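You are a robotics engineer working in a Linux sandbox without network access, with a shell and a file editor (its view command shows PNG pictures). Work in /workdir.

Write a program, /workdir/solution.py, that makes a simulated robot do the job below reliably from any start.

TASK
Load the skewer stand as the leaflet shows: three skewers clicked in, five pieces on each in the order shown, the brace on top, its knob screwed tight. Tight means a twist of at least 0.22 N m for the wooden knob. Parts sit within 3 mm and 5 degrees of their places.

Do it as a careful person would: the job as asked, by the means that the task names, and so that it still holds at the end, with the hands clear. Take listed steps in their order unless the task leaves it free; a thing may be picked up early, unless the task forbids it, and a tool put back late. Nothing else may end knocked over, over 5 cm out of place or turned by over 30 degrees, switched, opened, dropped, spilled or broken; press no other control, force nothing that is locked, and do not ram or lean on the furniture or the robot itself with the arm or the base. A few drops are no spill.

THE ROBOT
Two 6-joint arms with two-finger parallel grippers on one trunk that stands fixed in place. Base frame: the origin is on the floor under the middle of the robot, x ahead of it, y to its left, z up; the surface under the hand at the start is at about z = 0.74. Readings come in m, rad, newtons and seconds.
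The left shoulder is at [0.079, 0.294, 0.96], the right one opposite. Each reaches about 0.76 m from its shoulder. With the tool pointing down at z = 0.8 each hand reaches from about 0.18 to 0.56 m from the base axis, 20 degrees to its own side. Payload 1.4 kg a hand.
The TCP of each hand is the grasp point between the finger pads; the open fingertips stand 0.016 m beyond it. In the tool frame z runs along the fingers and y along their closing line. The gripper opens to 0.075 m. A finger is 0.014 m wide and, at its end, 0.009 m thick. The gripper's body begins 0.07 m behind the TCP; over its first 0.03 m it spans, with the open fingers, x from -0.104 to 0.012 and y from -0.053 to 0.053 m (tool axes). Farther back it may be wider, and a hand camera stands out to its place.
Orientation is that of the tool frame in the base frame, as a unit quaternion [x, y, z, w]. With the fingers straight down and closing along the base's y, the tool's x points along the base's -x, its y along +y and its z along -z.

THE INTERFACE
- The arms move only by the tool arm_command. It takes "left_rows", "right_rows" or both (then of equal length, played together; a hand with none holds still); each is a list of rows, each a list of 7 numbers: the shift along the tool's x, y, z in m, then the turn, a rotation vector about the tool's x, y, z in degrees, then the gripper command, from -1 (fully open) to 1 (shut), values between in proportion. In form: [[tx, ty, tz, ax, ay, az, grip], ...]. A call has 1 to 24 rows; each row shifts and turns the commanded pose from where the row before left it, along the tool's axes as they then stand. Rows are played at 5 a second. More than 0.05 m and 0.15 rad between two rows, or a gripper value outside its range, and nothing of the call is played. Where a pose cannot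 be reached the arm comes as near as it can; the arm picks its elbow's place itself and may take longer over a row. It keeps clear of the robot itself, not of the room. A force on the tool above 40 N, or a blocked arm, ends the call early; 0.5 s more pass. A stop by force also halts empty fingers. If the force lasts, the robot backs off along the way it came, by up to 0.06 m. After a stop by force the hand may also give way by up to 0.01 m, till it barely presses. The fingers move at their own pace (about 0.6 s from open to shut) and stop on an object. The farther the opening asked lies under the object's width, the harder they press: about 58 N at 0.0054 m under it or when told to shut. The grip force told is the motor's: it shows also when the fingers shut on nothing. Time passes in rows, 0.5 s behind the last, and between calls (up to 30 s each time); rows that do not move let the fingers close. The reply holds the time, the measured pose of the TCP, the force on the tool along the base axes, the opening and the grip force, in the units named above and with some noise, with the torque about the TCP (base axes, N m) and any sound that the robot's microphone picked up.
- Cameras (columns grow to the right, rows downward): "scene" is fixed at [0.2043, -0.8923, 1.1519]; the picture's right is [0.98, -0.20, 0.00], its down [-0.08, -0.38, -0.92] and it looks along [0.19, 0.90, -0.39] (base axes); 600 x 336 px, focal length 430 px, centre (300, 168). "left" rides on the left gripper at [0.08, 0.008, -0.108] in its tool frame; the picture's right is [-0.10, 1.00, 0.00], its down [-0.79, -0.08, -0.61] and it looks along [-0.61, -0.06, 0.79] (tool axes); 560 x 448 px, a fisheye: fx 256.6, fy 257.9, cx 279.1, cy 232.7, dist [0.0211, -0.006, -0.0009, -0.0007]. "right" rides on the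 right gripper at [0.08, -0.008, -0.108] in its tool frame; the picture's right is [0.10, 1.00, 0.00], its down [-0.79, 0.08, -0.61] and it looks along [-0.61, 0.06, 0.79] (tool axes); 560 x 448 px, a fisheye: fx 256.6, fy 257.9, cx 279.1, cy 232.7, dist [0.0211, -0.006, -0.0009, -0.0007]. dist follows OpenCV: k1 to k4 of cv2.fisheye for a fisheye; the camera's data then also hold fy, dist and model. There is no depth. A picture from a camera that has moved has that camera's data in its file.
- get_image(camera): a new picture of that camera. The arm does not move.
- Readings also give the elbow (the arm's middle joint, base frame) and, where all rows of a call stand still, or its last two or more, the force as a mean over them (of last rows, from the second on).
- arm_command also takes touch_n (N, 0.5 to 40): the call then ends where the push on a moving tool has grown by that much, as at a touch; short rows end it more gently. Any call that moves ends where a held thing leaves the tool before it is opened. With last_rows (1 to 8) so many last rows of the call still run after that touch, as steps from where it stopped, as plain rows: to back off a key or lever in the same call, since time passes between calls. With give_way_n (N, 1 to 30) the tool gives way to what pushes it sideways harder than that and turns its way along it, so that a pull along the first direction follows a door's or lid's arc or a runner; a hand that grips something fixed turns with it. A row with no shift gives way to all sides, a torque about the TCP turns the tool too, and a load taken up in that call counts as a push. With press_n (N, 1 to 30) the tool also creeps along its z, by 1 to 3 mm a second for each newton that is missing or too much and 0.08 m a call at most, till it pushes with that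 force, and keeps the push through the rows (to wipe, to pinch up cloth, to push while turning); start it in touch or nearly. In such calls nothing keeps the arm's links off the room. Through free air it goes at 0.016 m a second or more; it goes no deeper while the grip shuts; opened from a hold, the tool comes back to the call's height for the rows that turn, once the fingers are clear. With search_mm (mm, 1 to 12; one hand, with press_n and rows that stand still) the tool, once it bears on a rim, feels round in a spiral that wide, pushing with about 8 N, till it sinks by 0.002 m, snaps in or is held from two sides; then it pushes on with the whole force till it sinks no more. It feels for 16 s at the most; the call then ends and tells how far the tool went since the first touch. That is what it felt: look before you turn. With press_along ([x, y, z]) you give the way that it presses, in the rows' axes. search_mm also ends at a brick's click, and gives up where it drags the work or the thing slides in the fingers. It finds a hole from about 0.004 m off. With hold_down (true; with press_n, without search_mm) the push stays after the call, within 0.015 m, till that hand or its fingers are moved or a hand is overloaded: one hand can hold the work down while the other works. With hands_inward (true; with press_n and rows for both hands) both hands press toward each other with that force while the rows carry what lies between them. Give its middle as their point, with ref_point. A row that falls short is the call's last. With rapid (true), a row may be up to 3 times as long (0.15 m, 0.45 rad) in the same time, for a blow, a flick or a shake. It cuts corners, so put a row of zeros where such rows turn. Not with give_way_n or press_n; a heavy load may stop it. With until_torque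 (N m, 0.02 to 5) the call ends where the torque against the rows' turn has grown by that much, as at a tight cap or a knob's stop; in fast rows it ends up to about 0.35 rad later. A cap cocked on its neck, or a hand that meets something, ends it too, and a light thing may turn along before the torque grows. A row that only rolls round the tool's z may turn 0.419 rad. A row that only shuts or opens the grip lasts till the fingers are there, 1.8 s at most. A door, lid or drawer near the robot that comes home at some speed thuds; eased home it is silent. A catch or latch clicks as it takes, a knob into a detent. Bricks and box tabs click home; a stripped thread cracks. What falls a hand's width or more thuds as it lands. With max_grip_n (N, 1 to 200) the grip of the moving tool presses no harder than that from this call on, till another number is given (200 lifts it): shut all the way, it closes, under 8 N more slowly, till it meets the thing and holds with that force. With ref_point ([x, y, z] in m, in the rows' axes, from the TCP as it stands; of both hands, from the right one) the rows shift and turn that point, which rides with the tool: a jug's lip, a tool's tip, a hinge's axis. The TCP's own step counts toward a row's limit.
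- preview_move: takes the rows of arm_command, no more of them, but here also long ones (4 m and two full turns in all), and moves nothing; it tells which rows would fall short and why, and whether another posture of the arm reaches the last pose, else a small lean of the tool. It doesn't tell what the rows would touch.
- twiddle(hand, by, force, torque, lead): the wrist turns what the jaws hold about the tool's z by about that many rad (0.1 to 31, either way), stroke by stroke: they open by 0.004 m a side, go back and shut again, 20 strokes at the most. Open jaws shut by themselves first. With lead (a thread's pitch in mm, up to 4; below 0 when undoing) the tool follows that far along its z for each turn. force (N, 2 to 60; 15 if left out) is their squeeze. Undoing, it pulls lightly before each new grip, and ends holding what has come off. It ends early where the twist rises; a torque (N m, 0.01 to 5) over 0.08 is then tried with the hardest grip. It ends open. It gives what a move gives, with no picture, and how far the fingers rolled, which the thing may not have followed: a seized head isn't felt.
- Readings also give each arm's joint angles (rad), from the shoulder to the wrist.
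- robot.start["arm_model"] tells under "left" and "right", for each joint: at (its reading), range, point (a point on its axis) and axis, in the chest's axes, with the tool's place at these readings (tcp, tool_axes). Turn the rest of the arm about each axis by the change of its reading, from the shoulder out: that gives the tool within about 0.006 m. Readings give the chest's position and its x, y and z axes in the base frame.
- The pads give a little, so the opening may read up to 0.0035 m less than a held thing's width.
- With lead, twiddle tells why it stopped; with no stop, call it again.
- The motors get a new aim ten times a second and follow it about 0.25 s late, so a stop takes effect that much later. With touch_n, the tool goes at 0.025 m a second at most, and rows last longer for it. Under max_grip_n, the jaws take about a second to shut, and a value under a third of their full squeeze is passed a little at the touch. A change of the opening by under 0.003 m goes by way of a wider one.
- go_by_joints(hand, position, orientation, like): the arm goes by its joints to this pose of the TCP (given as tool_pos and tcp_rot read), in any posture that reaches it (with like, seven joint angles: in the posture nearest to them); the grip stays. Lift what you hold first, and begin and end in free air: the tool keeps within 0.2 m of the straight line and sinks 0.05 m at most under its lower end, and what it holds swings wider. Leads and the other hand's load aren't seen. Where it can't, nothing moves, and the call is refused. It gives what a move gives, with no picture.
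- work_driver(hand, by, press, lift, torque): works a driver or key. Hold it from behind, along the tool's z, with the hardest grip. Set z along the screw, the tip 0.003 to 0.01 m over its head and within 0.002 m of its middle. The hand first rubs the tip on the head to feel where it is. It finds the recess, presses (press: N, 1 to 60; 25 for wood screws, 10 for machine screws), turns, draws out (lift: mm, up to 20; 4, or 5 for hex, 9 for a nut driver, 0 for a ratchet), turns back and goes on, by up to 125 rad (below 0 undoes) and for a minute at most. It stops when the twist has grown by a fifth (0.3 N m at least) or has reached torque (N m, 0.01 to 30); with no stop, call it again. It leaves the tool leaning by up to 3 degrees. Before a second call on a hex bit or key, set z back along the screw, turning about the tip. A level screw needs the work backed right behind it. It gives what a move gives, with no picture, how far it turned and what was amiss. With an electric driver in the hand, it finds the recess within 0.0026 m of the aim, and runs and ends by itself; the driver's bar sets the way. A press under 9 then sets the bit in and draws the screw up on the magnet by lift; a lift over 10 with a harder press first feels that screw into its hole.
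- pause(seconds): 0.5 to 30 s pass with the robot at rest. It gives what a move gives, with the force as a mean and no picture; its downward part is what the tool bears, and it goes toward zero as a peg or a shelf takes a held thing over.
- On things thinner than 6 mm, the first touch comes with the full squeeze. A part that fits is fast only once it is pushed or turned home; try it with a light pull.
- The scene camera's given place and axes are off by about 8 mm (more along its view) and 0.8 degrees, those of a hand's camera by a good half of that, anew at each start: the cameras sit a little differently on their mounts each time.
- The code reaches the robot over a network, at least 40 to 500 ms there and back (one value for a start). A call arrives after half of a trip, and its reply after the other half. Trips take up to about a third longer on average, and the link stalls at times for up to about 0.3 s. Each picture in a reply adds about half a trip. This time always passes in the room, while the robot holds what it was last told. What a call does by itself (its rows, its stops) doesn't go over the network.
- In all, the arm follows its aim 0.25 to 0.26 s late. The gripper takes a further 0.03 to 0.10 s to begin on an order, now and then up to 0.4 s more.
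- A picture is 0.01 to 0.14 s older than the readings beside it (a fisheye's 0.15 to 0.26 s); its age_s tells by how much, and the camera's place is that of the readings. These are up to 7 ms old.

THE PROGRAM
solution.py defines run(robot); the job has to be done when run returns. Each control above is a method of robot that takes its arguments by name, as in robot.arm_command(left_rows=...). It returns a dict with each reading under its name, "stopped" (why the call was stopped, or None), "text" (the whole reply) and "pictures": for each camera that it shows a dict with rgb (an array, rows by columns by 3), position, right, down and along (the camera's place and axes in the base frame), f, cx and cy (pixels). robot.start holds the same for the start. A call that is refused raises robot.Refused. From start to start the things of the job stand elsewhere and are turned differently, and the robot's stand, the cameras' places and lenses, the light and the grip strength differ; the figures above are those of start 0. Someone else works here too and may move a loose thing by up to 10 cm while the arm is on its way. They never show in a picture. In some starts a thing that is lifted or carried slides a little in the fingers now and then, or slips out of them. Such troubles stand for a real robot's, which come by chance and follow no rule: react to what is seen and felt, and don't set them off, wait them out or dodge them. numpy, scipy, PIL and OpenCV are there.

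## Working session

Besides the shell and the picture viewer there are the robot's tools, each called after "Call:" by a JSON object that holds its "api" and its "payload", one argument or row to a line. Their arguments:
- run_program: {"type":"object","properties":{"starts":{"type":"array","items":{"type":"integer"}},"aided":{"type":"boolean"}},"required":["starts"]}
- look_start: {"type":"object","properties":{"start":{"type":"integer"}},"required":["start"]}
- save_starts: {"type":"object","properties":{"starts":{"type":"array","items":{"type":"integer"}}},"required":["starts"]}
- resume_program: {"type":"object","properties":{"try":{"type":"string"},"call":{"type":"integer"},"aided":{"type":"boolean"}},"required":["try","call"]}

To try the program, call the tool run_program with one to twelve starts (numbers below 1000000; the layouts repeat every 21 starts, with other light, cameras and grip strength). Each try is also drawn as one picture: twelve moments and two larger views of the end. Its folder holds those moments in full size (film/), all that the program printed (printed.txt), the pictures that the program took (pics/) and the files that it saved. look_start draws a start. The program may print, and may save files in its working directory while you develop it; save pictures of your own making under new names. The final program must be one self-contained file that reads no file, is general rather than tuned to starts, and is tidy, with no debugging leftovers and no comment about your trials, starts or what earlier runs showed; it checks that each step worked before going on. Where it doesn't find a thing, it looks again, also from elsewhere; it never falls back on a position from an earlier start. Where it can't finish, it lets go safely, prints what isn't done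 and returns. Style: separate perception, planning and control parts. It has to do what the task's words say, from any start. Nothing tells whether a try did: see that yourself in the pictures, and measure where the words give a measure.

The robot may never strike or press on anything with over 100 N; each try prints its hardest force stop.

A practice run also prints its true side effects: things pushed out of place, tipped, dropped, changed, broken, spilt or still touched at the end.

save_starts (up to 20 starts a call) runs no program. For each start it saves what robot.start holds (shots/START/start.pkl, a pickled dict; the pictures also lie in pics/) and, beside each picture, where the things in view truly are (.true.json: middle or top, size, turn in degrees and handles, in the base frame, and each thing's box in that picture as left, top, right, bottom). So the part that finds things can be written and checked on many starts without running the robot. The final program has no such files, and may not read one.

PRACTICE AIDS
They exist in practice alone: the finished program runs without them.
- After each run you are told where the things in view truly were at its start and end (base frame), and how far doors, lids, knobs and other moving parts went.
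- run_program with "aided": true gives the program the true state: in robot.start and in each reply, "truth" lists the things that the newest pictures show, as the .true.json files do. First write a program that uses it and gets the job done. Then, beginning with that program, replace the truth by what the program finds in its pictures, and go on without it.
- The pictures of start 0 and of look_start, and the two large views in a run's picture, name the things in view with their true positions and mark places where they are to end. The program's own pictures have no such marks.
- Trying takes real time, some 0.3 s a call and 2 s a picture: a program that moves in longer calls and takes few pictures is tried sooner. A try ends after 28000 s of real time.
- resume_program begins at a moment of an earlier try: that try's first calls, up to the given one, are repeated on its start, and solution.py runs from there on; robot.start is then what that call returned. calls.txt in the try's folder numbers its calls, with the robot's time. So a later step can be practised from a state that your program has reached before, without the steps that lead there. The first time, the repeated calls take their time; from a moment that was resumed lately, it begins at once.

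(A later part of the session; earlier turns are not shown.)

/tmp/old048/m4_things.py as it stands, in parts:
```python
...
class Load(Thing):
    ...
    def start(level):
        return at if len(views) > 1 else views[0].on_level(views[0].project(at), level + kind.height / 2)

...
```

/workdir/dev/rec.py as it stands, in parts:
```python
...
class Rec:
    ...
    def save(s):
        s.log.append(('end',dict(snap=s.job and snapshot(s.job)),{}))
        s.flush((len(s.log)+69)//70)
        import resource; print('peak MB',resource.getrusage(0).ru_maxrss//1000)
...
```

```bash
cd /workdir/dev; sed -n 470,930p m4_things.py
```

```text
class Landmark:
    """A fixed outline for the bundle adjustment; spread is (level shift, height, tilt, turn)."""

    def __init__(self, parts, pose, spread=(0.03, 1e-5, 1e-5, 10 * DEG)):
        self.parts, self.pose, self.spread = parts, pose, np.array(spread)[[0, 0, 1, 2, 2, 3]]


def adjust(views, landmarks, arms, reach, matches=None):
    """Bundle adjustment: the joint errors of the given arms, the views' poses and the landmarks' poses together."""
    if matches is None:
        matches = [(i, j, trace(view, mark.pose, mark.parts, reach))
                   for i, view in enumerate(views) for j, mark in enumerate(landmarks)]
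    rows = [(np.full(found.sum(), i), np.full(found.sum(), j), points[found],
             unit(np.cross(*(views[i].rays(edge[found] + k * normal[found, ::-1] * [1, -1]) for k in (0, 1))))
             @ views[i].pose.R * views[i].focal[0])
            for i, j, (points, edge, normal, found) in matches if found.sum() > max(8, 0.5 * len(found))]
    if not rows:
        return
    seen_in, part_of, points, planes = (np.concatenate(column) for column in zip(*rows))
    q, mounts = np.array([view.q for view in views]), stack([view.mount for view in views])
    read = stack([view.kin.true_pose(view.q) for view in views])
    places, freedom = stack([mark.pose for mark in landmarks]), np.array([mark.spread for mark in landmarks])
    slack = np.repeat([0.8 * MM, 0.15 * DEG], 3)
    sizes = np.cumsum([len(arms) * len(Kinematics.ERROR_SPREAD), 6 * len(views)])

    def unpack(x):
        errors, strays, moves = np.split(x, sizes)
        errors = errors.reshape(-1, len(Kinematics.ERROR_SPREAD)) * Kinematics.ERROR_SPREAD
        tools = Pose(read.p, read.R)
        for kin, error in zip(arms, errors):
            own = np.array([view.kin is kin for view in views])
            tool = kin.true_pose(q[own], error)
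            tools.p[own], tools.R[own] = tool.p, tool.R
        return errors, (tools @ mounts).nudged(strays.reshape(-1, 6) * slack), places.nudged(moves.reshape(-1, 6) * freedom)

    def misses(x):
        _, cameras, poses = unpack(x)
        relative = (cameras[:, None].inverse() @ poses[None])[seen_in, part_of]
        return np.sum(unit(relative.point(points)) * planes, 1)

    start = np.concatenate([*(kin.error / Kinematics.ERROR_SPREAD for kin in arms), np.zeros(6 * len(views + landmarks))])
    errors, cameras, poses = unpack(descend(misses, start, reach, len(points))[0])
    for kin, error in zip(arms, errors):
        kin.error = error
    for i, view in enumerate(views):
        view.pose = cameras[i]
    for j, mark in enumerate(landmarks):
        mark.pose = poses[j]


def calibrate(views):
    """Finds the arms' joint errors from the survey.

    Returns the poses of the stand and the boards, and whether the stand kept its place all through the views.
    """
    parts, guesses, matches = RIM_PARTS + SOCKET_PARTS, [], []
    for i, view in enumerate(views):
        guess = guess_stand(view)
        fit = guess and fit_from_afar(view, parts, guess, (0.02, 4 * DEG), (12, 8, 4, 2))
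        if fit and fit.agreement > 0.55:
            guesses.append(guess)
            matches.append((i, 0, trace(view, fit.pose, parts, 2)))
    arms = list(dict.fromkeys(views[i].kin for i, *_ in matches))
    if len(arms) < 2:
        return None, {}, False
    stand = Landmark(parts, on_table(np.median([guess.p for guess in guesses], 0), bearing(guesses[0].R[:, 0])))
    for reach in (60, 4):
        adjust(views, [stand], arms, reach, matches)
    pose, boards = register(views, stand, arms)

    def agrees(view, parts, pose):
        return fit_pose([view], parts, pose, (MM, MM, 1e-5, 1e-5), (2,)).agreement > 0.3

    steady = all(agrees(views[i], parts, pose) and any(agrees(views[i], board_parts(name), boards[name]) for name in boards)
                 for i, *_ in matches)
    print('    steady', steady)  #DEV
    return pose, boards, steady


def register(views, stand, arms=()):
    """Makes the views agree on the stand (a landmark), the boards and the pieces; returns the first two's poses."""
    boards = {name: find_board(views, name) for name in BOARD_SIZES}
    boards = {name: Landmark(board_parts(name), pose) for name, pose in boards.items() if pose}
    landmarks = [stand, *boards.values()]
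    adjust(views, landmarks, arms, 6)
    for kind, at, shown in gather(views, PIECES, stand.pose)[:15]:
        fit = max((fit_pose(shown, kind.parts, Pose(at, about(2, yaw * DEG)), (0.006, 0.005, 1e-4, 25 * DEG), (5, 3))
                   for yaw in ((0, 30, 60) if kind.symmetry else (0,))), key=lambda fit: fit.support)
        if len(shown) > 2 and fit.agreement > 0.6:
            landmarks.append(Landmark(kind.parts, fit.pose, (0.02, 3 * MM, 1e-4, 5 * DEG)))
    for reach in (3, 2):
        adjust(views, landmarks, arms, reach)
    return stand.pose, {name: board.pose for name, board in boards.items()}


def colour_share(views, thing):
    """How much of a thing's middle shows its material in most views; not a number where it is out of sight."""
    material, points = thing.kind.parts[0].material, thing.pose.points(0.6 * thing.kind.parts[0].body)
    shares = [view.at(material, points[view.sees(points)]).mean() for view in views if view.sees(points).mean() > 0.7]
    return np.median(shares) if shares else np.nan


def colourless(view, thing):
    """Whether a view shows a thing from where its colour is lacking: a knob that doesn't stand upright, end on."""
    return thing.kind is KNOB and thing.pose.axis[2] < 0.9 and abs(facing(view, thing.pose)) > 0.85


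def refit(view, kind, pose, spread, frame=None, roughly=True):
    """A thing from close by; spread is how far it may have shifted (mm) and turned (degrees) in frame.

    Seen end on, an onion's rings pass for its outline, so that its size doesn't tell how far away it is.
    """
    spread, sight = np.array(spread) * np.repeat([MM, DEG], 3), unit(pose.p - view.pose.p)
    fit = track(view, kind.close_up(view, pose), pose, frame or Pose(pose.p), spread, kind in PIECES, roughly)
    if kind is ONION and abs(facing(view, pose)) > 0.9:
        fit.pose = fit.pose.shifted((pose.p - fit.pose.p) @ sight * sight)
    return fit


def fit_in_hand(view, load):
    """How a thing sits in the jaws: mostly as it was taken, but it may have slid down or pivoted.

    Seen from the side, the gloss on the knob's top feigns a pivot, so there the fit is given little play.
    """
    kind, tool, taken = load.kind, view.tool, view.tool @ load.taken
    across = unit(np.cross(tool.R[:, 1], taken.axis))
    grip = Pose(tool.point(ANCHOR), np.transpose([across, np.cross(taken.axis, across), taken.axis]))

    def moved(pivot=0, drop=0, twist=0):
        return grip @ Pose(-drop * MM * UP, about(1, pivot * DEG) @ about(2, twist * DEG)) @ grip.inverse() @ taken

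    def merit(fit):
        shift = (fit.pose @ taken.inverse()).point(grip.p) - grip.p
        return fit.merit - 12 * norm(shift) - 0.016 / (play * DEG) * angle_between(fit.pose.axis, taken.axis)

    if kind is SKEWER:
        return fit_held_skewer(view, load, grip, moved)
    play = 1.2 if kind is KNOB and abs(facing(view, taken)) < 0.45 else 4
    firm = (0.45 * play, 1.5, 3, 3, play, 6)
    fits = [refit(view, kind, taken, firm, grip, roughly=False)]
    fits += [refit(view, kind, moved(twist=twist), firm, grip) for twist in ((0, -11, 11, -22, 22) if kind is BRACE else (0,))]
    if kind.skin or max(fit.agreement for fit in fits) < 0.62:
        starts = [tool @ load.pose, moved(drop=8), moved(drop=16), *map(moved, (-26, -12, 12, 26))]
        fits += [refit(view, kind, start, (3, 1.5, 5, 3, 8, 10), grip) for start in starts]
    return max(fits, key=merit)


def fit_held_skewer(view, load, grip, moved):
    """A skewer hangs straight and slides down, and pivots only if its foot is caught.

    Its shaft looks the same either way, so the fits are rated by the collar alone, which a brass socket resembles.
    """
    def rated(pivot, drop, spread, roughly=True):
        fit = refit(view, SKEWER, moved(pivot, drop), spread, grip, roughly)
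        collar = SKEWER.close_up(view, fit.pose)[0]._replace(material=None)
        brassy = view.at("brass", fit.pose.points(0.7 * collar.body)).mean()
        fit.agreement = agreement(view, fit.pose, collar) * ramp(brassy, 0.6, 0.3)
        fit.merit = fit.agreement - 0.003 * abs(drop) - 0.1 * (pivot != 0) - 0.002 * abs(pivot)
        return fit

    deep = 1.2 if facing(view, moved()) > 0.7 else 2.5
    firm = (deep, 1, 1.5, 2, 3, 1) if load.bumped else (deep, 1, 5, 2, 0.7, 1)
    fits = [rated(0, 0, firm, roughly=False), rated(0, 0, firm)]
    if max(fit.agreement for fit in fits) < 0.75:
        fits += [rated(0, drop, (deep, 1, 5, 2, 0.7, 1)) for drop in range(8, 49, 8)]
    if max(fit.agreement for fit in fits) < 0.6:
        fits += [rated(pivot, drop, (deep, 1, 4, 2, 3, 1)) for pivot in range(-42, 67, 4) for drop in (0, 12, 24)]
    return max(fits, key=lambda fit: fit.merit)


class Scene:
    """What is known of the table: the fixed things, the loose ones, what the stand carries and the grasps tried so far."""

    def __init__(self, views, stand, boards):
        self.stand, self.boards = stand, boards
        self.table = find_rectangle(views, "table", 0.0, TABLE_SIZE, 0.006, np.arange(-10, 11) * DEG)[1]
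        self.leaflet = find_leaflet(views, stand)
        self.loose, self.fitted, self.tried = [], [], []
        self.take_stock(views)

    def with_stand_at(self, pose):
        """The scene once the stand, with whatever lies in its tray, has been carried to pose."""
        scene, carry = copy.copy(self), pose @ self.stand.inverse()
        scene.stand = pose
        scene.loose = [Thing(thing.kind, carry @ thing.pose) if self.in_tray(thing.pose.p) else thing for thing in self.loose]
        return scene

    def in_tray(self, at):
        return norm((at - self.stand.p)[:2]) < 0.1

    def of_kind(self, kind):
        return [thing for thing in self.loose if thing.kind is kind]

    def lacking(self, kind):
        """How many things of a kind are yet to go on the stand."""
        return WANTED[kind] - sum(thing.kind is kind for thing in self.fitted)

    @property
    def next_kind(self):
        return next((kind for kind in WANTED if self.lacking(kind)), None)

    def seats(self, kind):
        """Where on the stand, in its frame, the things of a kind that are lacking belong."""
        if kind in (BRACE, KNOB):
            return [(SHOULDER_TOP if kind is BRACE else BRACE_TOP) * UP - kind.foot]
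        return [at + self.stack_top(socket) * UP - kind.foot * (kind in PIECES) for socket, at in enumerate(SOCKETS)
                if all(thing.kind is not kind for thing in self.on_socket(socket))]

    def on_socket(self, socket):
        """The skewer and the pieces on a socket, from the bottom up."""
        return [thing for thing in self.fitted if norm(thing.pose.p[:2] - SOCKETS[socket, :2]) < 0.01]

    def stack_top(self, socket):
        return COLLAR_TOP + sum(thing.kind.height for thing in self.on_socket(socket)[1:])

    def brace_on_peg(self):
        return any(norm(thing.pose.p - (self.boards["wood"] @ PEG).p) < 0.015 for thing in self.of_kind(BRACE))

    def over_edge(self, at, names=tuple(BOARD_SIZES)):
        """How far a point lies outside the nearest board, seen from above."""
        return np.min([outside_of(self.boards[name], BOARD_SIZES[name], at) for name in names], 0)

    def off_table(self, at):
        return outside_of(self.table, TABLE_SIZE, at)

    def by_edge(self, at):
        """Whether a thing near at has a board's edge, the tray's rim or a socket to lean on."""
        from_rim = norm((at - self.stand.p)[:2]) - 0.104
        return min(abs(self.over_edge(at)), abs(from_rim), norm((at - self.stand.points(SOCKETS))[:, :2]).min() - 0.01) < 0.022

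    def levels(self, at):
        """The heights of the surfaces on which a thing near at may rest, the lowest first."""
        if self.in_tray(at):
            return [TABLE + TRAY]
        return [TABLE] * int(self.over_edge(at) > -0.012) + [TABLE + BOARD] * int(self.over_edge(at) < 0.008)

    def settled(self, pose):
        """The pose with a slight tilt taken out: what doesn't lean clearly, or has no edge to lean on, lies flat."""
        upright, limit = np.sign(pose.axis[2]) * UP, (9 if self.by_edge(pose.p) else 16) * DEG
        flat = Pose(pose.p, turn_onto(pose.axis, upright) @ pose.R)
        return flat if angle_between(pose.axis, upright) < limit else pose

    def grounded(self, kind, pose):
        """The pose moved onto what is below if it is nearly there, for an arm's errors make things seem too high or low."""
        gap = min((pose.points(kind.body)[:, 2].min() - level for level in self.levels(pose.p)), key=abs)
        return pose.shifted(-gap * UP) if kind.skin and abs(gap) < 0.011 else pose

    def bedded(self, pose):
        """How a skewer near pose comes to rest on the table, the boards and the tray; as it is if something else props it."""
        z, radii = np.r_[-17, -2, 5:140:4, 146] * MM, np.r_[3, 10.2, [3] * 34, 0.5] * MM
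        points = pose.points(np.outer(z, UP))
        distance = norm((points - self.stand.p)[:, :2])
        floor = np.select([distance < 0.103, distance < 0.109, self.over_edge(points) < 0], [TRAY, RIM, BOARD], 0.0)
        slopes = np.linspace(-0.3, 0.3, 121)[:, None]
        lines = slopes * z + (TABLE + floor + radii - slopes * z).max(1, keepdims=True)
        points[:, 2], measured = lines[lines[:, z.searchsorted(48 * MM)].argmin()], points[:, 2].copy()
        axis = unit(points[-1] - points[0])
        return along(points[0] + (MIDWAY - z[0]) * axis, axis) if abs(points[:, 2] - measured).max() < 8 * MM else pose

    def stand_parts(self):
        """The outline of the stand as it now is."""
        parts = RIM_PARTS + POST_PARTS
        for socket, at in enumerate(SOCKETS):
            count, collar = len(self.on_socket(socket)), at + COLLAR_TOP * UP
            shaft = Part(None, SHAFT + collar, self.stack_top(socket) + 6 * MM)
            bare = Part("steel", SKEWER.parts[0].body + collar)
            parts = parts + ([SOCKET_PARTS[socket]], [shaft, bare], [shaft])[min(count, 2)]
        if not self.lacking(BRACE):
            parts = [part for part in parts if part is not POST_PARTS[2]] + [Part(None, lathe((3.65, 170), (3.65, 181.9)))]
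            parts += [Part(part.material, part.body + SHOULDER_TOP * UP) for part in BRACE.parts]
        return parts

    def stand_in(self, view):
        """The stand's pose as one view has it, or None if it isn't where it was."""
        fit = fit_pose([self.past_the_stacks(view)], self.stand_parts(), self.stand,
                       (4 * MM, 3 * MM, 0.25 * DEG, 0.25 * DEG), (8, 4, 2, 2))
        print('    stand', fit.x[:3] / MM, fit.x[3:] / DEG, 'agree %.2f' % fit.agreement)  #DEV
        return fit.pose if fit.agreement > 0.35 else None

    def past_the_stacks(self, view):
        """The view without the pieces on the skewers."""
        return view.without([(self.stand @ thing.pose).points(1.1 * thing.kind.body)
                             for thing in self.fitted if thing.kind in PIECES])

    def past_the_post(self, view, at):
        """The view without the stand's post, if at lies behind that."""
        behind = (view.pose.p - at)[:2] @ (self.stand.p - at)[:2] > 0
        return view.without([self.stand.points(part.body * [1.25, 1.25, 1]) for part in POST_PARTS] if behind else [])

    def past_the_stand(self, view):
        """The view without the stand's post, its sockets and what it carries."""
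        bodies = [part.body for part in POST_PARTS + SOCKET_PARTS]
        bodies += [thing.pose.points(1.15 * part.body) for thing in self.fitted for part in thing.kind.parts]
        return view.without([self.stand.points(body) for body in bodies])

    def past_the_others(self, view, at):
        """The view without the stand, the pieces that lie nearer than at, and a board or the holder that at lies behind."""
        sight = at - view.pose.p
        bodies = [other.pose.points(1.15 * other.kind.body) for other in self.loose if other.kind.skin
                  and norm(other.pose.p - view.pose.p) < norm(sight) - 0.01 and norm(other.pose.p - at) > 0.015]
        ahead = at - unit(sight) * (0.015 + 0.01 / max(abs(unit(sight)[2]), 0.2))
        for name, pose in self.boards.items():
            if self.over_edge(at, [name]) > 0.012 and self.over_edge(ahead, [name]) < 0:
                near = pose.inverse().point(at)
                bodies.append(pose.points(np.clip(board_parts(name)[0].body, near - 0.06, near + 0.06)))
        holder = self.boards["wood"] @ HOLDER
        beyond, eye = holder.inverse().points([at, view.pose.p])[:, 0]
        if beyond * eye < 0 and outside_of(holder, HOLDER_SIZE, at) > 0:
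            bodies.append(holder.points(slab(*HOLDER_SIZE, 1, (0, -10), (0, 11))))
        return self.past_the_stand(view).without(bodies)

    def renew(self, views):
        """Finds everything anew, from views that cover the table."""
        self.follow_stand(views)
        masked = [self.past_the_stacks(view) for view in views]
        self.stand, boards = register(masked, Landmark(self.stand_parts(), self.stand, (0.01, 1e-5, 1e-5, DEG)))
        self.boards.update(boards)
        for view, registered in zip(views, masked):
            view.pose = registered.pose
        self.take_stock(views)

    def follow_stand(self, views):
        """Finds the stand again, wherever it has been moved to."""
        def pattern(x, y):
            return np.sign(0.105 - np.hypot(x, y)) * (np.hypot(x, y) < 0.125)

        middle = best_match(*plan_view(views, "dark", 0.012, 0.004), pattern, 0.13, [0.0])[1].p
        guesses = [on_table(middle, bearing(self.stand.R[:, 0]) + yaw * DEG) for yaw in range(-48, 61, 12)]
        fits = [fit_pose(views, self.stand_parts(), guess, (0.008, 1e-5, 1e-5, 5 * DEG), (8, 4, 2))
                for guess in [self.stand, *guesses]]
        best = max(fits, key=lambda fit: fit.support * (1 + 0.1 * (fit is fits[0])))
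        print('    follow stand', (best.pose.p - self.stand.p) / MM, [round(fit.agreement, 2) for fit in fits])  #DEV
        if best.agreement > 0.3:
            self.stand = best.pose

    def take_stock(self, views):
        """Finds all the loose things anew, and any piece or knob that has come to rest in its place on the stand."""
        for stack in map(self.on_socket, range(len(SOCKETS))):
            if len(stack) == 1 and brassiness(views, self.stand @ stack[0].pose) > 0.25:
                self.fitted.remove(stack[0])
        kind, known = self.next_kind, [thing for thing in self.loose if thing.kind is not SKEWER]
        if kind and kind.skin:
            seated = [Pose(at + THREAD * UP * (kind is KNOB)) for at in self.seats(kind)]
            self.fitted += [Thing(kind, pose) for pose in seated if colour_share(views, Thing(kind, self.stand @ pose)) > 0.5]
        self.loose = self.find_skewers(views) if kind is SKEWER else []
        views = [self.past_the_stand(view) for view in views]
        if self.lacking(BRACE):
            self.loose += find_brace(views, self.table)
        for kinds in (PIECES, [KNOB]):
            self.look_for(views, kinds)
        for thing in known:
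            if len(self.of_kind(thing.kind)) < self.lacking(thing.kind) and self._vacant(thing.kind, thing.pose.p):
                self.loose.append(thing)

    def find_skewers(self, views):
        """The loose skewers: in the holder, not clicked in their sockets, or fallen."""
        places = [self.boards["wood"] @ HOLDER @ Pose([0, y, 0.0145]) for y in (-0.055, 0, 0.055)]
        skewers = find_standing(views, places + [self.stand @ Pose(at + 3 * MM * UP) for at in self.seats(SKEWER)])
        if len(skewers) < self.lacking(SKEWER):
            fallen = find_fallen([self.past_the_stand(view) for view in views], self.table, skewers)
            skewers += [Thing(SKEWER, self.bedded(thing.pose)) for thing in fallen]
        return skewers

    def look_for(self, views, kinds):
        """Adds the pieces or the knob that the views show where none is known."""
        finds = []
        for kind, at, shown in gather(views, [kind for kind in kinds if self.lacking(kind)], self.stand):
            paper = self.leaflet.inverse().point(at)
            if (paper[0] < 0.005 or abs(paper[1]) > 0.22) and self.off_table(at) < 0.005 and self._vacant(kind, at):
                shown = [self.past_the_others(view, at) for view in shown[:5]]
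                score, pose = resting_poses(shown, kind, at, self.levels(at), self.by_edge(at))[0]
                finds.append((score + 0.1 * len(shown[:4]), score, Thing(kind, self.settled(pose))))
        for attested, score, thing in sorted(finds, key=lambda find: -find[0]):
            surplus = len(self.of_kind(thing.kind)) >= self.lacking(thing.kind)
            if (score > 0.9 if surplus else attested > 0.8) and self._vacant(thing.kind, thing.pose.p):
                self.loose.append(thing)
                print('    new', thing.kind.name, thing.pose.p / MM, 'tilt %.0f score %.2f %.0f' % (angle_between(thing.pose.axis, UP) / DEG, score, (attested - score) * 10))  #DEV

    def _vacant(self, kind, at):
        return all(norm((thing.pose.p - at)[:2]) > (0.032 if kind is KNOB else 0.022)
                   for thing in self.loose if thing.kind.skin or thing.kind is kind)

    def update(self, view):
        """Drops the things that a view shows to be gone, and adds those that it shows anew."""
        for thing in [thing for thing in self.loose if thing.kind.skin and norm(thing.pose.p - view.pose.p) < 0.33]:
            if not colourless(view, thing) and colour_share([self.past_the_others(view, thing.pose.p)], thing) < 0.1:
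                print('    gone', thing.kind.name, thing.pose.p / MM)  #DEV
                self.loose.remove(thing)
        self.look_for([self.past_the_stand(view)], PIECES + [KNOB])

    def examine(self, view, thing):
        """Refits a loose thing from close by, unless it is hidden, and drops it if it isn't there or is something else.

        Returns its pose as this view has it.
        """
        kind, view = thing.kind, self.past_the_others(view, thing.pose.p)
        if colourless(view, thing) or kind.skin and view.sees(thing.pose.points(kind.parts[0].body)).mean() < 0.4:
            return thing.pose
        if thing.fallen:
            clarity, thing.pose = recentre(view, thing.pose)
            if clarity < 1:
                self.loose.remove(thing)
            return thing.pose
        spread = (5, 5, 2, 1, 1, 1) if thing.in_holder else (5, 5, 2, 4, 4, 5)
        starts = [thing.pose]
        if kind.skin:
            rays = [unit(at - view.pose.p) for _, at in spot(view, [kind])]
            spots = [view.pose.p + (thing.pose.p - view.pose.p) @ ray * ray for ray in rays]
            at = min((at for at in spots if norm(at - thing.pose.p) < 0.02), key=lambda at: norm(at - thing.pose.p),
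                     default=thing.pose.p)
            resting = resting_poses([view], kind, at, self.levels(at), self.by_edge(at))
            starts += [Pose(at, thing.pose.R), *(kind.like(pose, thing.pose) for _, pose in resting)]
        fits = [refit(view, kind, start, spread) for start in starts]
        print('    ways', ['%.0f: %.2f' % (angle_between(fit.pose.axis, UP) / DEG, fit.agreement) for fit in fits])  #DEV

        def merit(fit):
            unpropped = 0.5 < abs(fit.pose.axis[2]) < 0.96 and not self.by_edge(fit.pose.p)
            return fit.merit + 0.07 * (fit in fits[:2]) + 0.15 * (hole_evidence([view], kind, fit.pose) - unpropped)

        fit = max(fits, key=merit)
        was = thing.pose  #DEV
        seen = fit.pose if kind is BRACE else self.settled(fit.pose)
        thing.pose = self.grounded(kind, seen)
        print('    examine', (thing.pose.p - was.p) / MM, 'tilt %.0f agree %.2f' % (angle_between(fit.pose.axis, UP) / DEG, fit.agreement))  #DEV
        outline = silhouette(view, fit.pose, 0.85 * kind.body)[1]
        looks = [piece for piece in PIECES if kind in PIECES and self.lacking(piece) and piece.matches(view, outline)]
        if fit.agreement < 0.3 or looks and kind not in looks:
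            print('    looks', [k.name for k in looks], view.skin(outline))  #DEV
            self.loose.remove(thing)
            self.loose += [Thing(other, thing.pose) for other in looks if other is not kind]
        return seen

    def between_jaws(self, view, thing):
        """The pose of a thing that the open jaws stand round, as a view has it if it shows it well."""
        view = self.past_the_others(view, thing.pose.p)
        if thing.fallen:
            clarity, pose = recentre(view, thing.pose)
            return pose if clarity > 2 else thing.pose
        spread = (2, 2, 1, 1, 1, 1) if thing.in_holder else (2.5, 2.5, 2.5, 1.5, 1.5, 3)
        fit = max((refit(view, thing.kind, thing.pose, spread, roughly=roughly) for roughly in (False, True)),
                  key=lambda fit: fit.merit)
        print('    at', fit.x[:3] / MM, fit.x[3:] / DEG, 'agree %.2f' % fit.agreement)  #DEV
        return fit.pose if fit.agreement > 0.4 else thing.pose

    def shows(self, view, thing):
        """Whether a view bears out that a thing is in its place on the stand."""
        stand = self.stand_in(view) or self.stand
        pose = stand @ thing.pose
        if thing.kind.skin:
            behind = thing.kind in PIECES and (view.pose.p - pose.p)[:2] @ (stand.p - pose.p)[:2] > 0
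            post = [stand.points(part.body) for part in POST_PARTS] if behind else []
            share = colour_share([view.without(post)], Thing(thing.kind, pose))
            print('    shows', share)  #DEV
            return not share < 0.2
        fit = refit(view, thing.kind, pose, (1, 1, 2, 2, 2, 2))
        print('    shows', fit.x[:3] / MM, fit.x[3:] / DEG, 'agree %.2f' % fit.agreement)  #DEV
        return fit.agreement > 0.25
```

```bash
cd /workdir/dev; cat m2_kin.py rec.py; ls
```

```text
# ======================================================================================
# Arm kinematics
# ======================================================================================

class Kinematics:
    """Closed-form kinematics of one arm, with a model of how its true pose differs from its readings."""

    JOINT_AXES = (2, 1, 1, 1, 0, 2)
    SQUARE = np.array([0, 0, np.pi / 2, np.pi / 2, np.pi / 2, 0])
    ERROR_SPREAD = np.r_[np.array([1.5, 1.5, 1.5, 2.5, 2.5, 4.0, 0.3, 0.3, 0.8]) * DEG, [10 * MM] * 3]

    def __init__(self, model, chest):
        self.joints = [i for i, axis in enumerate(model["axis"]) if any(axis)]
        at, limits, points, axes = (np.array(model[k], float)[self.joints]
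                                    for k in ("at", "range", "point", "axis"))
        self.low, self.high = limits.T
        self.start = Pose(model["tcp"] + chest, nearest_rotation(np.transpose(model["tool_axes"])))
        carried, hinge, self.sign = Pose(np.zeros(3)), [], np.ones(6)
        for i in range(6):
            hinge.append(carried.point(points[i] + chest))
            self.sign[i] = np.sign(apply(carried.R, axes[i])[self.JOINT_AXES[i]])
            R = turn(unit(axes[i]) * (self.SQUARE[i] - at[i]))
            carried = carried @ Pose((np.eye(3) - R) @ (points[i] + chest), R)
        tool = carried @ self.start
        wrist = np.array([hinge[5][0], hinge[5][1], hinge[4][2]])
        self.base = hinge[0]
        self.links = np.diff([*hinge[:4], wrist], axis=0) * [1, 0, 1]
        self.flange = Pose(tool.p - wrist, tool.R)
        self.error = np.zeros(len(self.ERROR_SPREAD))

    def _plane(self, q):
        """Joint turns, and shoulder, elbow, forearm's end and wrist in the arm's upright plane."""
        t = (q - self.SQUARE) * self.sign
        pitch = np.concatenate([0 * t[..., :1], np.cumsum(t[..., 1:4], -1)], -1)
        return t, pitch[..., 3], np.cumsum(apply(about(1, pitch), self.links), -2)

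    @staticmethod
    def stretch(q):
        """From 0 for a well bent elbow to 1 for one so straight that the arm no longer follows its commands closely."""
        return ramp(q[..., 2], 0.95, 0.55)

    def forward(self, q):
        t, pitch, corners = self._plane(q)
        swing = about(2, t[..., 0])
        R = swing @ about(1, pitch) @ about(0, t[..., 4]) @ about(2, t[..., 5])
        return Pose(self.base + apply(swing, corners[..., 3, :]), R) @ self.flange

    def forearm(self, q):
        """Points along the forearm, the wrist and the motor that stands out ahead of that."""
        t, pitch, corners = self._plane(q)
        blend = np.array([[0, 0.5, 0.5, 0], [0, 0.25, 0.75, 0], [0, 0, 1, 0], [0, 0, 0, 1]])
        motor = corners[..., 3:, :] + about(1, pitch)[..., None, :, 0] * [[0.04], [0.075]]
        return Pose(self.base + self.error[9:], about(2, t[..., 0])).points(np.concatenate([blend @ corners, motor], -2))

    def inverse(self, tool):
        """Joint angles for tool poses, and how far inside its limits each posture is (below 0: out of reach)."""
        wrist = tool @ self.flange.inverse()
        swing = bearing(wrist.p - self.base)
        M = about(2, -swing) @ wrist.R
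        pitch = np.arctan2(M[..., 0, 2], M[..., 2, 2])
        side = -np.arcsin(np.clip(M[..., 1, 2], -1, 1))
        roll = np.arctan2(M[..., 1, 0], M[..., 1, 1])
        d = apply(about(2, -swing), wrist.p - self.base) - self.links[0] - apply(about(1, pitch), self.links[3])
        upper, fore, span = norm(self.links[1]), norm(self.links[2]), norm(d)
        bend = np.arccos(np.clip((span ** 2 - upper ** 2 - fore ** 2) / (2 * upper * fore), -1, 1))
        rest = np.arctan2(self.links[1:3, 0], self.links[1:3, 2])
        shoulder = (np.arctan2(d[..., 0], d[..., 2]) - rest[0]
                    - np.arctan2(fore * np.sin(bend), upper + fore * np.cos(bend)))
        elbow = bend - rest[1] + rest[0]
        t = np.stack([swing, shoulder, elbow, pitch - shoulder - elbow, side, roll], -1)
        q = self.SQUARE + wrap(t) * self.sign
        room = np.minimum(q - self.low, self.high - q).min(-1)
        return q, np.minimum(room, 8 * (upper + fore - span))

    def body_gap(self, q):
        """How far the gripper and its camera are from where the robot halts them for the sake of its own body."""
        centres = self.forward(q).points([[-0.034, 0, -0.046], [-0.05, 0, -0.056], [0.072, 0, -0.122]])
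        outside = centres[..., ::2] - [0.165, 0.86]
        from_stand = norm(np.maximum(outside, 0)) + np.minimum(outside.max(-1), 0) - [0.069, 0.069, 0.022]
        return np.minimum(from_stand.min(-1), norm((centres[..., 2, :] - self.base)[..., :2]) - 0.085)

    def play(self, q, error=None):
        """True joint angles minus readings: fixed offsets, and sag under the arm's own weight."""
        error = self.error if error is None else error
        _, pitch, corners = self._plane(q)
        out = corners[..., 0]
        hand = out[..., 3] - 0.08 * np.sin(pitch)
        centres = np.stack([(out[..., 0] + out[..., 1]) / 2, (out[..., 1] + out[..., 2]) / 2, hand], -1)
        weights = np.triu([[14.0, 10.0, 15.0]] * 3)
        torque = ((centres[..., None, :] - out[..., :3, None]) * weights).sum(-1) - [7.0, 5.5, 0.8]
        sag = np.zeros(np.shape(q))
        sag[..., 1:4] = torque * error[6:9] * self.sign[1:4]
        return error[:6] + sag

    def true_pose(self, q, error=None):
        error = self.error if error is None else error
        return self.forward(q + self.play(q, error)).shifted(error[9:])

    def readings_for(self, tool):
        """The readings at which the tool truly has the given poses, and the room left to the limits."""
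        q, room = self.inverse(tool.shifted(-self.error[9:]))
        q = q - self.play(q - self.play(q))
        return q, np.min([room + 0.05 * (room > 0), self.inverse(self.forward(q))[1], 0.035 + 14 * self.body_gap(q)], 0)



# ---- development only ----
import pickle, time, glob as _glob, os as _os
KINDS_ = {k.name: k for k in PIECES + [SKEWER, BRACE, KNOB, STUD]}
def _enc(o):
    if isinstance(o, Pose): return ('@pose', o.p.copy(), o.R.copy())
    if isinstance(o, Kind): return ('@kind', o.name)
    if isinstance(o, Thing): return ('@thing', {k: _enc(v) for k, v in o.__dict__.items()})
    if isinstance(o, list): return [_enc(v) for v in o]
    if isinstance(o, dict): return {k: _enc(v) for k, v in o.items()}
    if isinstance(o, np.ndarray): return o.copy()
    return o
def _dec(o):
    if isinstance(o, tuple) and o and isinstance(o[0], str):
        if o[0] == '@pose': return Pose(o[1], o[2])
        if o[0] == '@kind': return KINDS_[o[1]]
        if o[0] == '@thing':
            t = Thing.__new__(Load if 'taken' in o[1] else Thing); t.__dict__ = _dec(o[1]); return t
    if isinstance(o, list): return [_dec(v) for v in o]
    if isinstance(o, dict): return {k: _dec(v) for k, v in o.items()}
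    return o
def snapshot(job):
    return dict(scene=job.scene and _enc(job.scene.__dict__),
                hands={s: _enc({**{k: v for k, v in h.__dict__.items() if k not in ('robot', 'readings', 'kin')}, 'error': h.kin.error, 'q': h.q, 'gap': h.gap}) for s, h in job.hands.items()})
def restore(job, snap):
    job.scene = Scene.__new__(Scene); job.scene.__dict__ = {'tried': [], **_dec(snap['scene'])}; job.scene.__dict__.setdefault('table', on_table([job.scene.boards['wood'].p[0] + 0.125, -0.035]))
    for s, h in job.hands.items():
        d = _dec(snap['hands'][s]); h.kin.error = d.pop('error'); d.pop('q'); d.pop('gap'); h.__dict__.update(d)
class Rec:
    def __init__(s, robot):
        s._r=robot; s.start=robot.start; s.Refused=robot.Refused; s.log=[('start',{},robot.start)]; s.tag=''; s.saved=0; s.n=0; s.job=None
    def __getattr__(s,n):
        f=getattr(s._r,n)
        def g(**k):
            s.n+=1
            snap=s.job and snapshot(s.job)
            r=f(**k); s.flush(len(s.log)//70); s.log.append((n,dict(k,tag=s.tag,snap=snap),r)); return r
        return g
    def flush(s,upto):
        for j in range(s.saved,upto):
            pickle.dump(s.log[70*j:70*j+70],open('log_%02d.pkl'%j,'wb')); s.log[70*j:70*j+70]=[None]*len(s.log[70*j:70*j+70]); s.saved=j+1
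    def save(s):
        s.log.append(('end',dict(snap=s.job and snapshot(s.job)),{}))
        s.flush((len(s.log)+69)//70)
        import resource; print('peak MB',resource.getrusage(0).ru_maxrss//1000)
def resumed(robot, folder, call):
    """A job in the state it had after the given call of an earlier try."""
    log=[e for f in sorted(_glob.glob('/workdir/runs/%s/log*.pkl'%folder)) for e in pickle.load(open(f,'rb'))]
    now=robot.start; robot.start=log[0][2]; job=Job(robot); readings=job.hands['left'].readings
    for n,k,r in log[1:call+1]:
        if 'clock' in r: readings.update(r)
    restore(job,log[call+1][1]['snap']); robot.log=log[:call+1]; robot.n=call; robot.job=job
    return job
_follow=Arm.follow
def _logged(self,goals,*p,**o):
    a=(self.q,self.aim-self.q,self.doubt.copy());r=_follow(self,goals,*p,**o)
    self.robot.log[-1][1]['follow']=(self.side,*a,goals,self.q,self.aim-self.q);return r
Arm.follow=_logged
np.set_printoptions(suppress=True,precision=2,linewidth=200)
_run=run
_init=Job.__init__
def _job_init(self,robot):
    _init(self,robot); robot.job=self
Job.__init__=_job_init
def main(robot): _run(robot)
def run(robot):
    robot=Rec(robot)
    try: main(robot)
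    finally: robot.save()
_a.py
_e.py
_p.py
_res.py
base.py
build.sh
cache
cam.py
dims.py
e4.py
e5.py
e6.py
e7.py
ed.py
edge.py
fallen.py
hov.py
hs.py
ih.py
kin.py
kn.py
lib.py
lib0.py
lint.py
m1_geom.py
m2_kin.py
m3_view.py
m4_things.py
m5_plan.py
m6_arm.py
m7_job.py
mkcache.py
off.py
old
ov.sh
pose5.pkl
pose5b.pkl
rec.py
res.sh
sh.py
sv.py
t1.py
t10.py
t100.py
t101.py
t102.py
t103.py
t104.py
t105.py
t11.py
t12.py
t13.py
t14.py
t15.py
t16.py
t17.py
t18.py
t19.py
t2.py
t20.py
t21.py
t22.py
t23.py
t24.py
t25.py
t26.py
t27.py
t28.py
t29.py
t3.py
t30.py
t31.py
t32.py
t33.py
t4.py
t40.py
t41.py
t42.py
t43.py
t44.py
t45.py
t46.py
t47.py
t48.py
t5.py
t50.py
t51.py
t52.py
t53.py
t54.py
t55.py
t56.py
t57.py
t58.py
t59.py
t6.py
t60.py
t61.py
t62.py
t63.py
t64.py
t65.py
t66.py
t67.py
t68.py
t69.py
t7.py
t70.py
t71.py
t72.py
t73.py
t74.py
t75.py
t76.py
t77.py
t78.py
t79.py
t8.py
t80.py
t81.py
t82.py
t83.py
t84.py
t85.py
t86.py
t87.py
t88.py
t89.py
t9.py
t90.py
t91.py
t92.py
t93.py
t94.py
t95.py
t96.py
t97.py
t98.py
t99.py
u.py
x_block.py
x_drop.py
x_pick.py
x_prev.py
x_res.py
x_touch.py
```

```bash
cd /workdir; ls runs/051_start1017/pics | grep png | tail -22 | tr '\n' ' '; echo; ls runs/051_start1022/pics | grep png | tail -62 | tr '\n' ' '; cat runs/051_start1017/pics/328_right.json; cat > dev/mont.py <<'E'
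import sys,glob
from PIL import Image, ImageDraw
d=sys.argv[1]; cols=int(sys.argv[2]); names=sys.argv[3:]
fs=[glob.glob(f'/workdir/runs/{d}/pics/{int(n):03d}_*.png')[0] for n in names]
W=min(560,1680//cols); H=W*448//560
M=Image.new('RGB',(W*cols,H*(-(-len(fs)//cols))))
for i,f in enumerate(fs):
    t=Image.open(f).convert('RGB').resize((W,H)); ImageDraw.Draw(t).text((4,4),f.split('/')[-1],fill=(255,255,0))
    M.paste(t,((i%cols)*W,(i//cols)*H))
M.save('/workdir/v/a.png')
E
python3 dev/mont.py 051_start1017 3 260 272 276 281 324 328
```

```text
283_left.png 288_left.png 293_right.png 298_right.png 310_right.png 315_right.png 320_right.png 336_left.png 339_left.png 341_left.png 343_left.png 345_left.png 347_left.png 349_left.png 352_right.png 354_right.png 356_right.png 358_right.png 360_right.png 363_right.png 366_right.png 370_right.png 
515_right.png 517_right.png 519_right.png 522_right.png 527_right.png 529_right.png 536_right.png 543_right.png 545_right.png 549_right.png 556_right.png 562_right.png 564_right.png 568_right.png 573_right.png 582_left.png 584_left.png 586_left.png 588_left.png 590_left.png 592_left.png 594_left.png 597_right.png 599_right.png 601_right.png 603_right.png 605_right.png 608_left.png 611_left.png 613_left.png 615_left.png 617_left.png 619_left.png 622_right.png 624_right.png 626_right.png 628_right.png 630_right.png 632_right.png 634_left.png 636_left.png 638_left.png 640_left.png 643_left.png 645_left.png 648_right.png 650_right.png 652_right.png 654_right.png 656_right.png 658_right.png 661_left.png 663_left.png 665_left.png 667_left.png 669_left.png 671_left.png 674_right.png 676_right.png 679_right.png 681_right.png 683_right.png cat: runs/051_start1017/pics/328_right.json: No such file or directory
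Traceback (most recent call last):
  File "/workdir/dev/mont.py", line 4, in <module>
    fs=[glob.glob(f'/workdir/runs/{d}/pics/{int(n):03d}_*.png')[0] for n in names]
        ~~~~~~~~~~~~~~~~~~~~~~~~~~~~~~~~~~~~~~~~~~~~~~~~~~~~~~~^^^
IndexError: list index out of range
```

View /workdir/v/a.png

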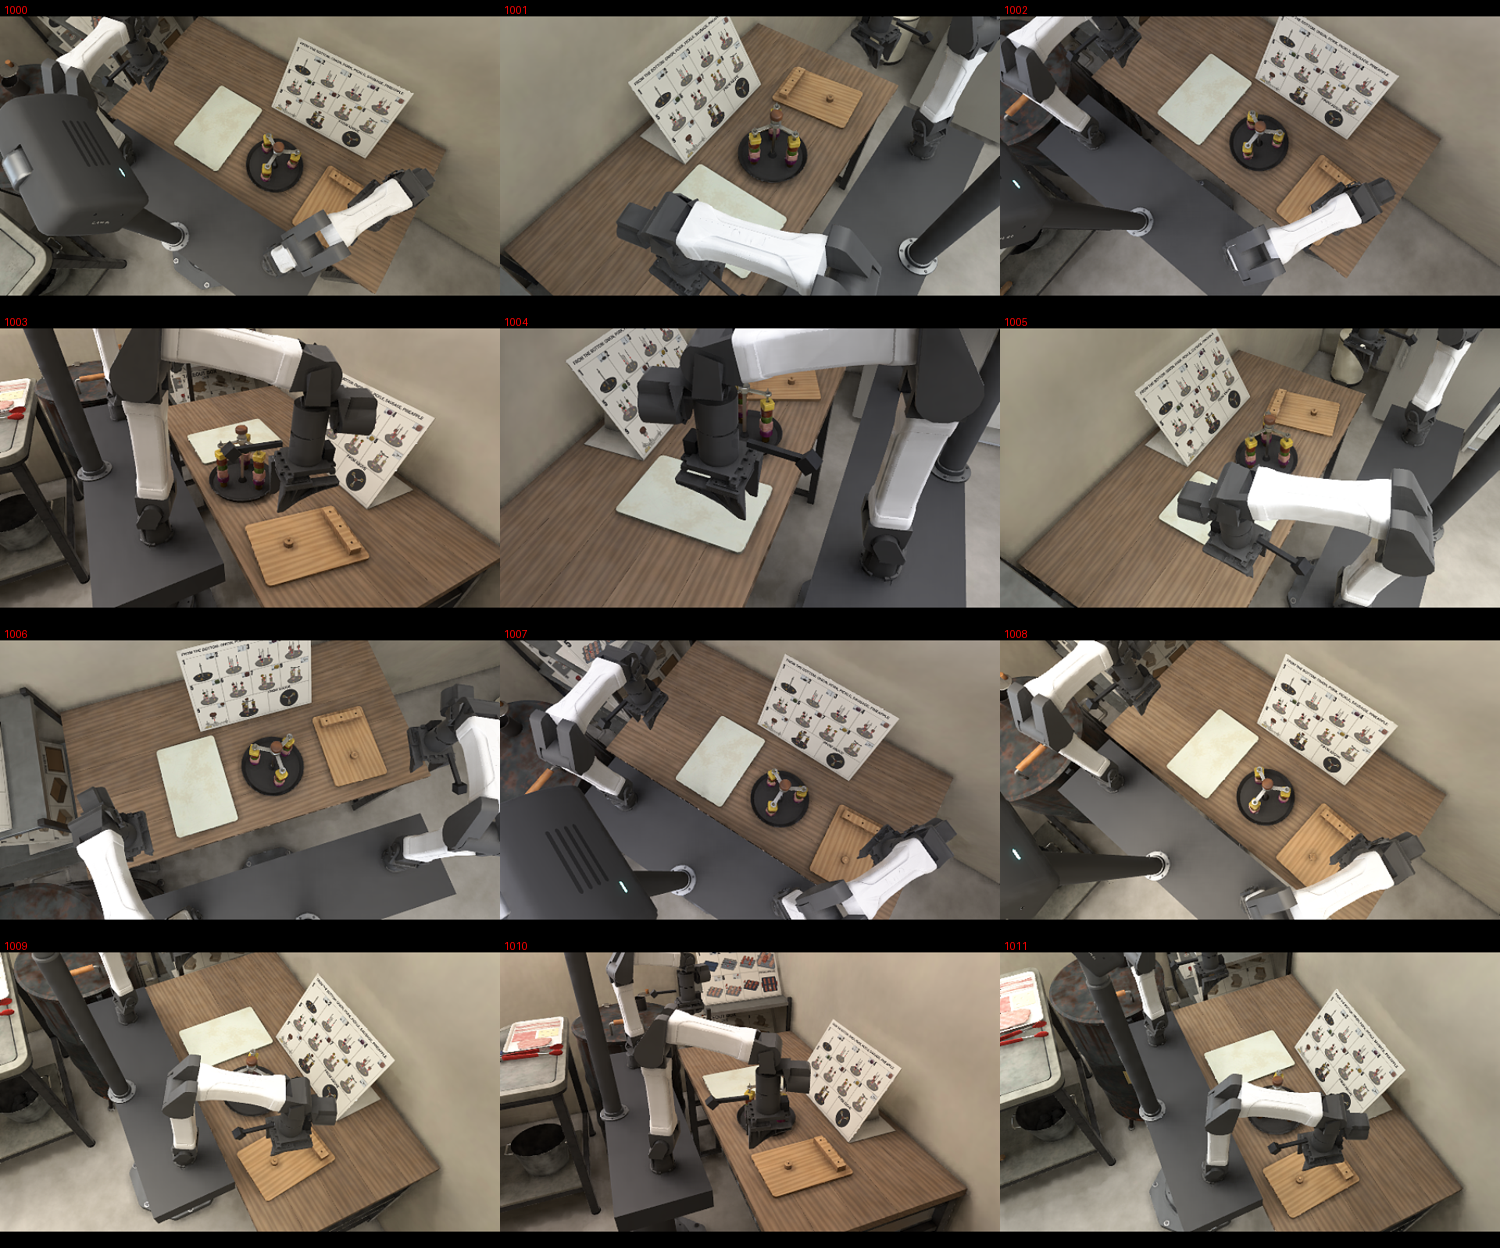

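```bash
cd /workdir; python3 dev/mont.py 051_start1017 3 293 298 310 315 366 370; cat > solution.py <<'E'
def run(robot):
    print(robot.start["text"])
    for row in ([0,0,-0.01,0,0,0,1],[0,0,-0.01,0,0,0,1],[0.01,0,0,0,0,0,1]):
        r = robot.arm_command(right_rows=[row,row])
        print(r["stopped"]); print("\n".join(l for l in r["text"].splitlines() if not l.startswith(("left","chest"))))
E
```

```text
(no output)
```

View /workdir/v/a.png

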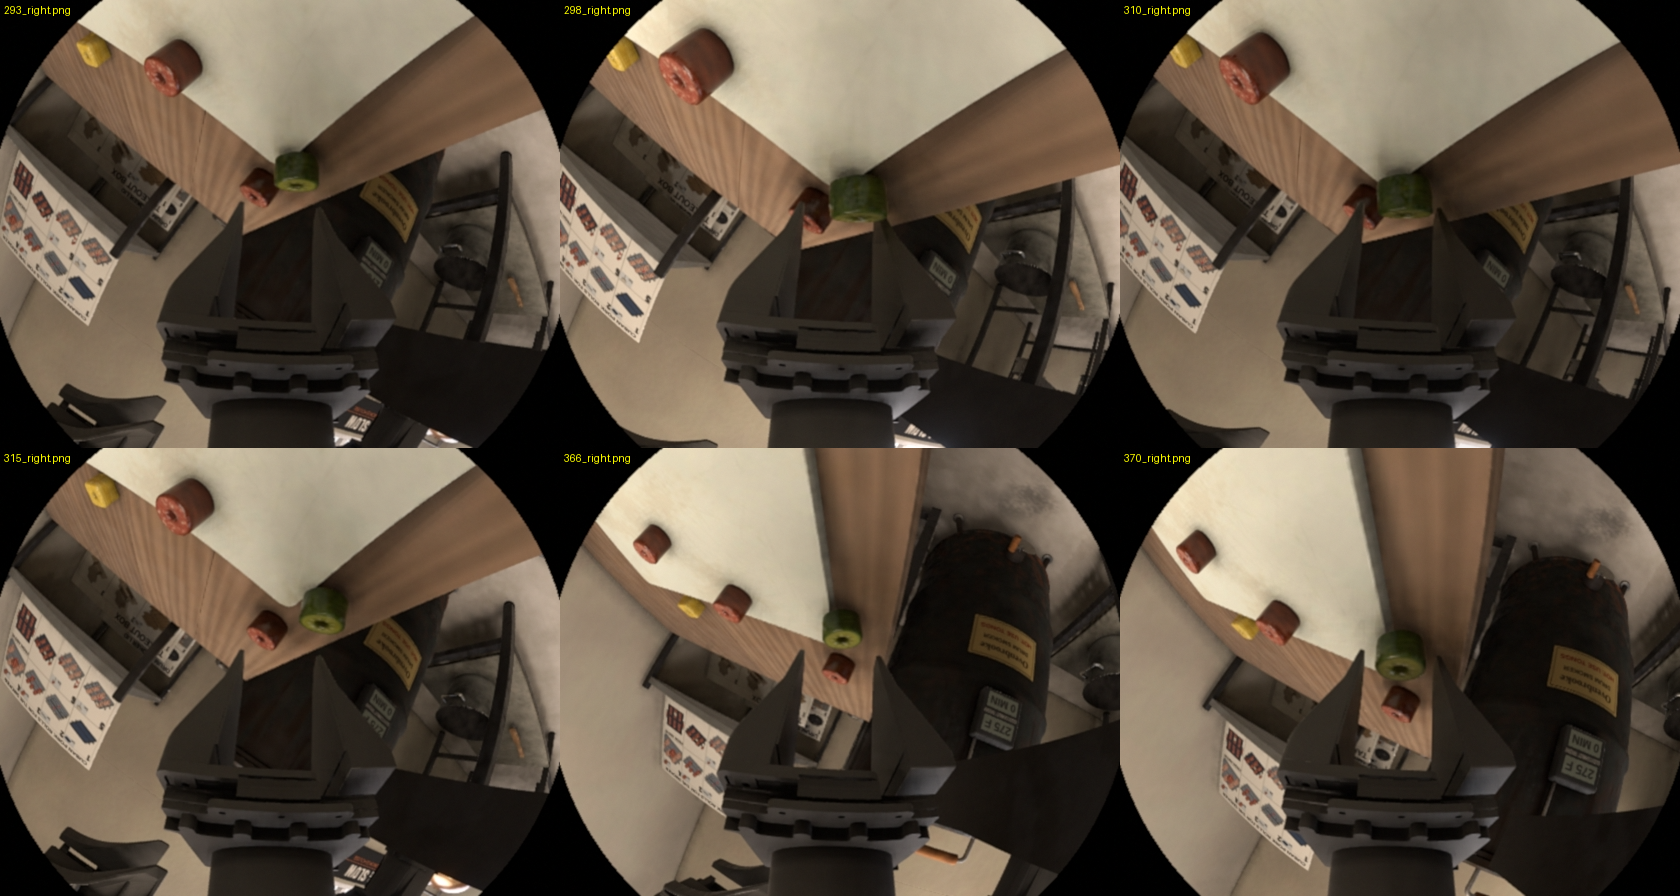

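Call:
{"api": "resume_program", "payload": {
  "try": "051_start1017",
  "call": 333
}}

```text
start 1017: the program ran to its end; ended at 536 s after 3 calls; force stops 0; side effects: none; picture: runs/052_start1017/film.png
truly, at the start (base frame, m): skewer stand middle [0.465, -0.07, 0.831], turned -90.0 degrees; three-armed brace middle [0.419, -0.378, 0.773], turned -80.0 degrees; red onion piece middle [0.47, 0.363, 0.749], turned -130.0 degrees; red onion piece middle [0.632, 0.327, 0.749], turned 4.0 degrees; red onion piece middle [0.354, 0.199, 0.759], turned -78.0 degrees; pork cube middle [0.512, 0.27, 0.763], turned 69.0 degrees; pork cube middle [0.679, 0.258, 0.753], turned 150.0 degrees; pork cube middle [0.625, -0.014, 0.753], turned -56.0 degrees; pickle chunk middle [0.387, 0.336, 0.749], turned -121.0 degrees; pickle chunk middle [0.567, 0.255, 0.759], turned 26.0 degrees; pickle chunk middle [0.311, 0.282, 0.756], turned -12.0 degrees; smoked sausage chunk middle [0.487, 0.195, 0.761], turned -140.0 degrees; smoked sausage chunk middle [0.417, 0.264, 0.761], turned -82.0 degrees; smoked sausage chunk middle [0.32, 0.351, 0.751], turned 57.0 degrees; pineapple chunk middle [0.548, 0.334, 0.75], turned 108.0 degrees; pineapple chunk middle [0.609, 0.136, 0.76], turned 106.0 degrees
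truly, at the end (base frame, m): skewer stand middle [0.465, -0.07, 0.831], turned -90.0 degrees; three-armed brace middle [0.419, -0.378, 0.773], turned -80.0 degrees; red onion piece middle [0.4, -0.07, 0.779], turned -153.0 degrees; red onion piece middle [0.497, -0.015, 0.776], turned -98.0 degrees; red onion piece middle [0.496, -0.125, 0.779], turned -109.0 degrees; pork cube middle [0.4, -0.07, 0.802], turned 59.0 degrees; pork cube middle [0.498, -0.019, 0.798], turned 139.0 degrees; pickle chunk middle [0.4, -0.07, 0.825], turned 161.0 degrees; pickle chunk middle [0.5, -0.022, 0.821], turned 20.0 degrees; pickle chunk middle [0.312, 0.289, 0.755], turned 80.0 degrees; smoked sausage chunk middle [0.489, 0.195, 0.761], turned -140.0 degrees; smoked sausage chunk middle [0.419, 0.264, 0.761], turned -82.0 degrees; smoked sausage chunk middle [0.32, 0.351, 0.751], turned 57.0 degrees; pineapple chunk middle [0.548, 0.334, 0.75], turned 108.0 degrees; pineapple chunk middle [0.61, 0.135, 0.76], turned 106.0 degrees; pineapple chunk middle [0.516, 0.077, 0.755], turned 99.0 degrees
clock: 533.1
left_tool_pos: [0.2784, 0.358, 0.9893]
left_tcp_rot: [0.0, 1.0, -0.001, -0.018]
left_contact_force: [1.5, 0.0, 0.2]
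left_moment: [-0.02, -0.02, 0.02]
left_finger_gap: 0.0748
left_grip_force: 0.0
left_joint angles: [-0.215, 0.019, 0.0, 1.775, 1.382, 1.578, -0.215]
left_elbow: [0.0832, 0.3062, 1.2248]
right_tool_pos: [0.296, 0.266, 0.902]
right_tcp_rot: [-0.634, 0.677, 0.004, 0.374]
right_contact_force: [0.4, 0.1, -0.6]
right_moment: [0.02, 0.01, 0.0]
right_finger_gap: 0.0
right_grip_force: 19.5
right_joint angles: [1.293, 1.023, 0.0, 0.771, 0.654, 1.93, -0.342]
right_elbow: [0.1262, -0.0632, 1.0952]
right joints allow a turn about the tool's z of: [2.443, -1.745]
chest position: [-0.0001, -0.0001, 0.96]
chest axes: [[1.0, 0.0, 0.0], [0.0, 1.0, 0.0], [0.0, 0.0, 1.0]]
None
clock: 534.1
right_tool_pos: [0.287, 0.2594, 0.9291]
right_tcp_rot: [-0.632, 0.674, 0.01, 0.381]
right_contact_force: [0.8, 1.9, 0.2]
right_moment: [-0.01, -0.02, 0.03]
right_finger_gap: 0.0
right_grip_force: 19.7
right_joint angles: [1.306, 0.935, 0.0, 0.84, 0.658, 1.934, -0.335]
right_elbow: [0.1193, -0.0747, 1.1164]
right joints allow a turn about the tool's z of: [2.443, -1.745]
None
clock: 535.1
right_tool_pos: [0.2762, 0.2511, 0.9441]
right_tcp_rot: [-0.632, 0.673, 0.012, 0.384]
right_contact_force: [1.3, 3.4, 0.4]
right_moment: [-0.02, 0.04, 0.06]
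right_finger_gap: 0.0
right_grip_force: 20.2
right_joint angles: [1.321, 0.862, 0.0, 0.915, 0.653, 1.941, -0.326]
right_elbow: [0.1138, -0.0883, 1.1313]
right joints allow a turn about the tool's z of: [2.443, -1.745]
None
clock: 536.0
right_tool_pos: [0.2745, 0.2348, 0.9332]
right_tcp_rot: [-0.631, 0.674, 0.012, 0.384]
right_contact_force: [0.3, 0.4, -0.4]
right_moment: [-0.04, 0.0, 0.01]
right_finger_gap: 0.0
right_grip_force: 19.3
right_joint angles: [1.316, 0.777, 0.0, 1.108, 0.543, 1.941, -0.326]
right_elbow: [0.1124, -0.1025, 1.1469]
right joints allow a turn about the tool's z of: [2.443, -1.745]
```

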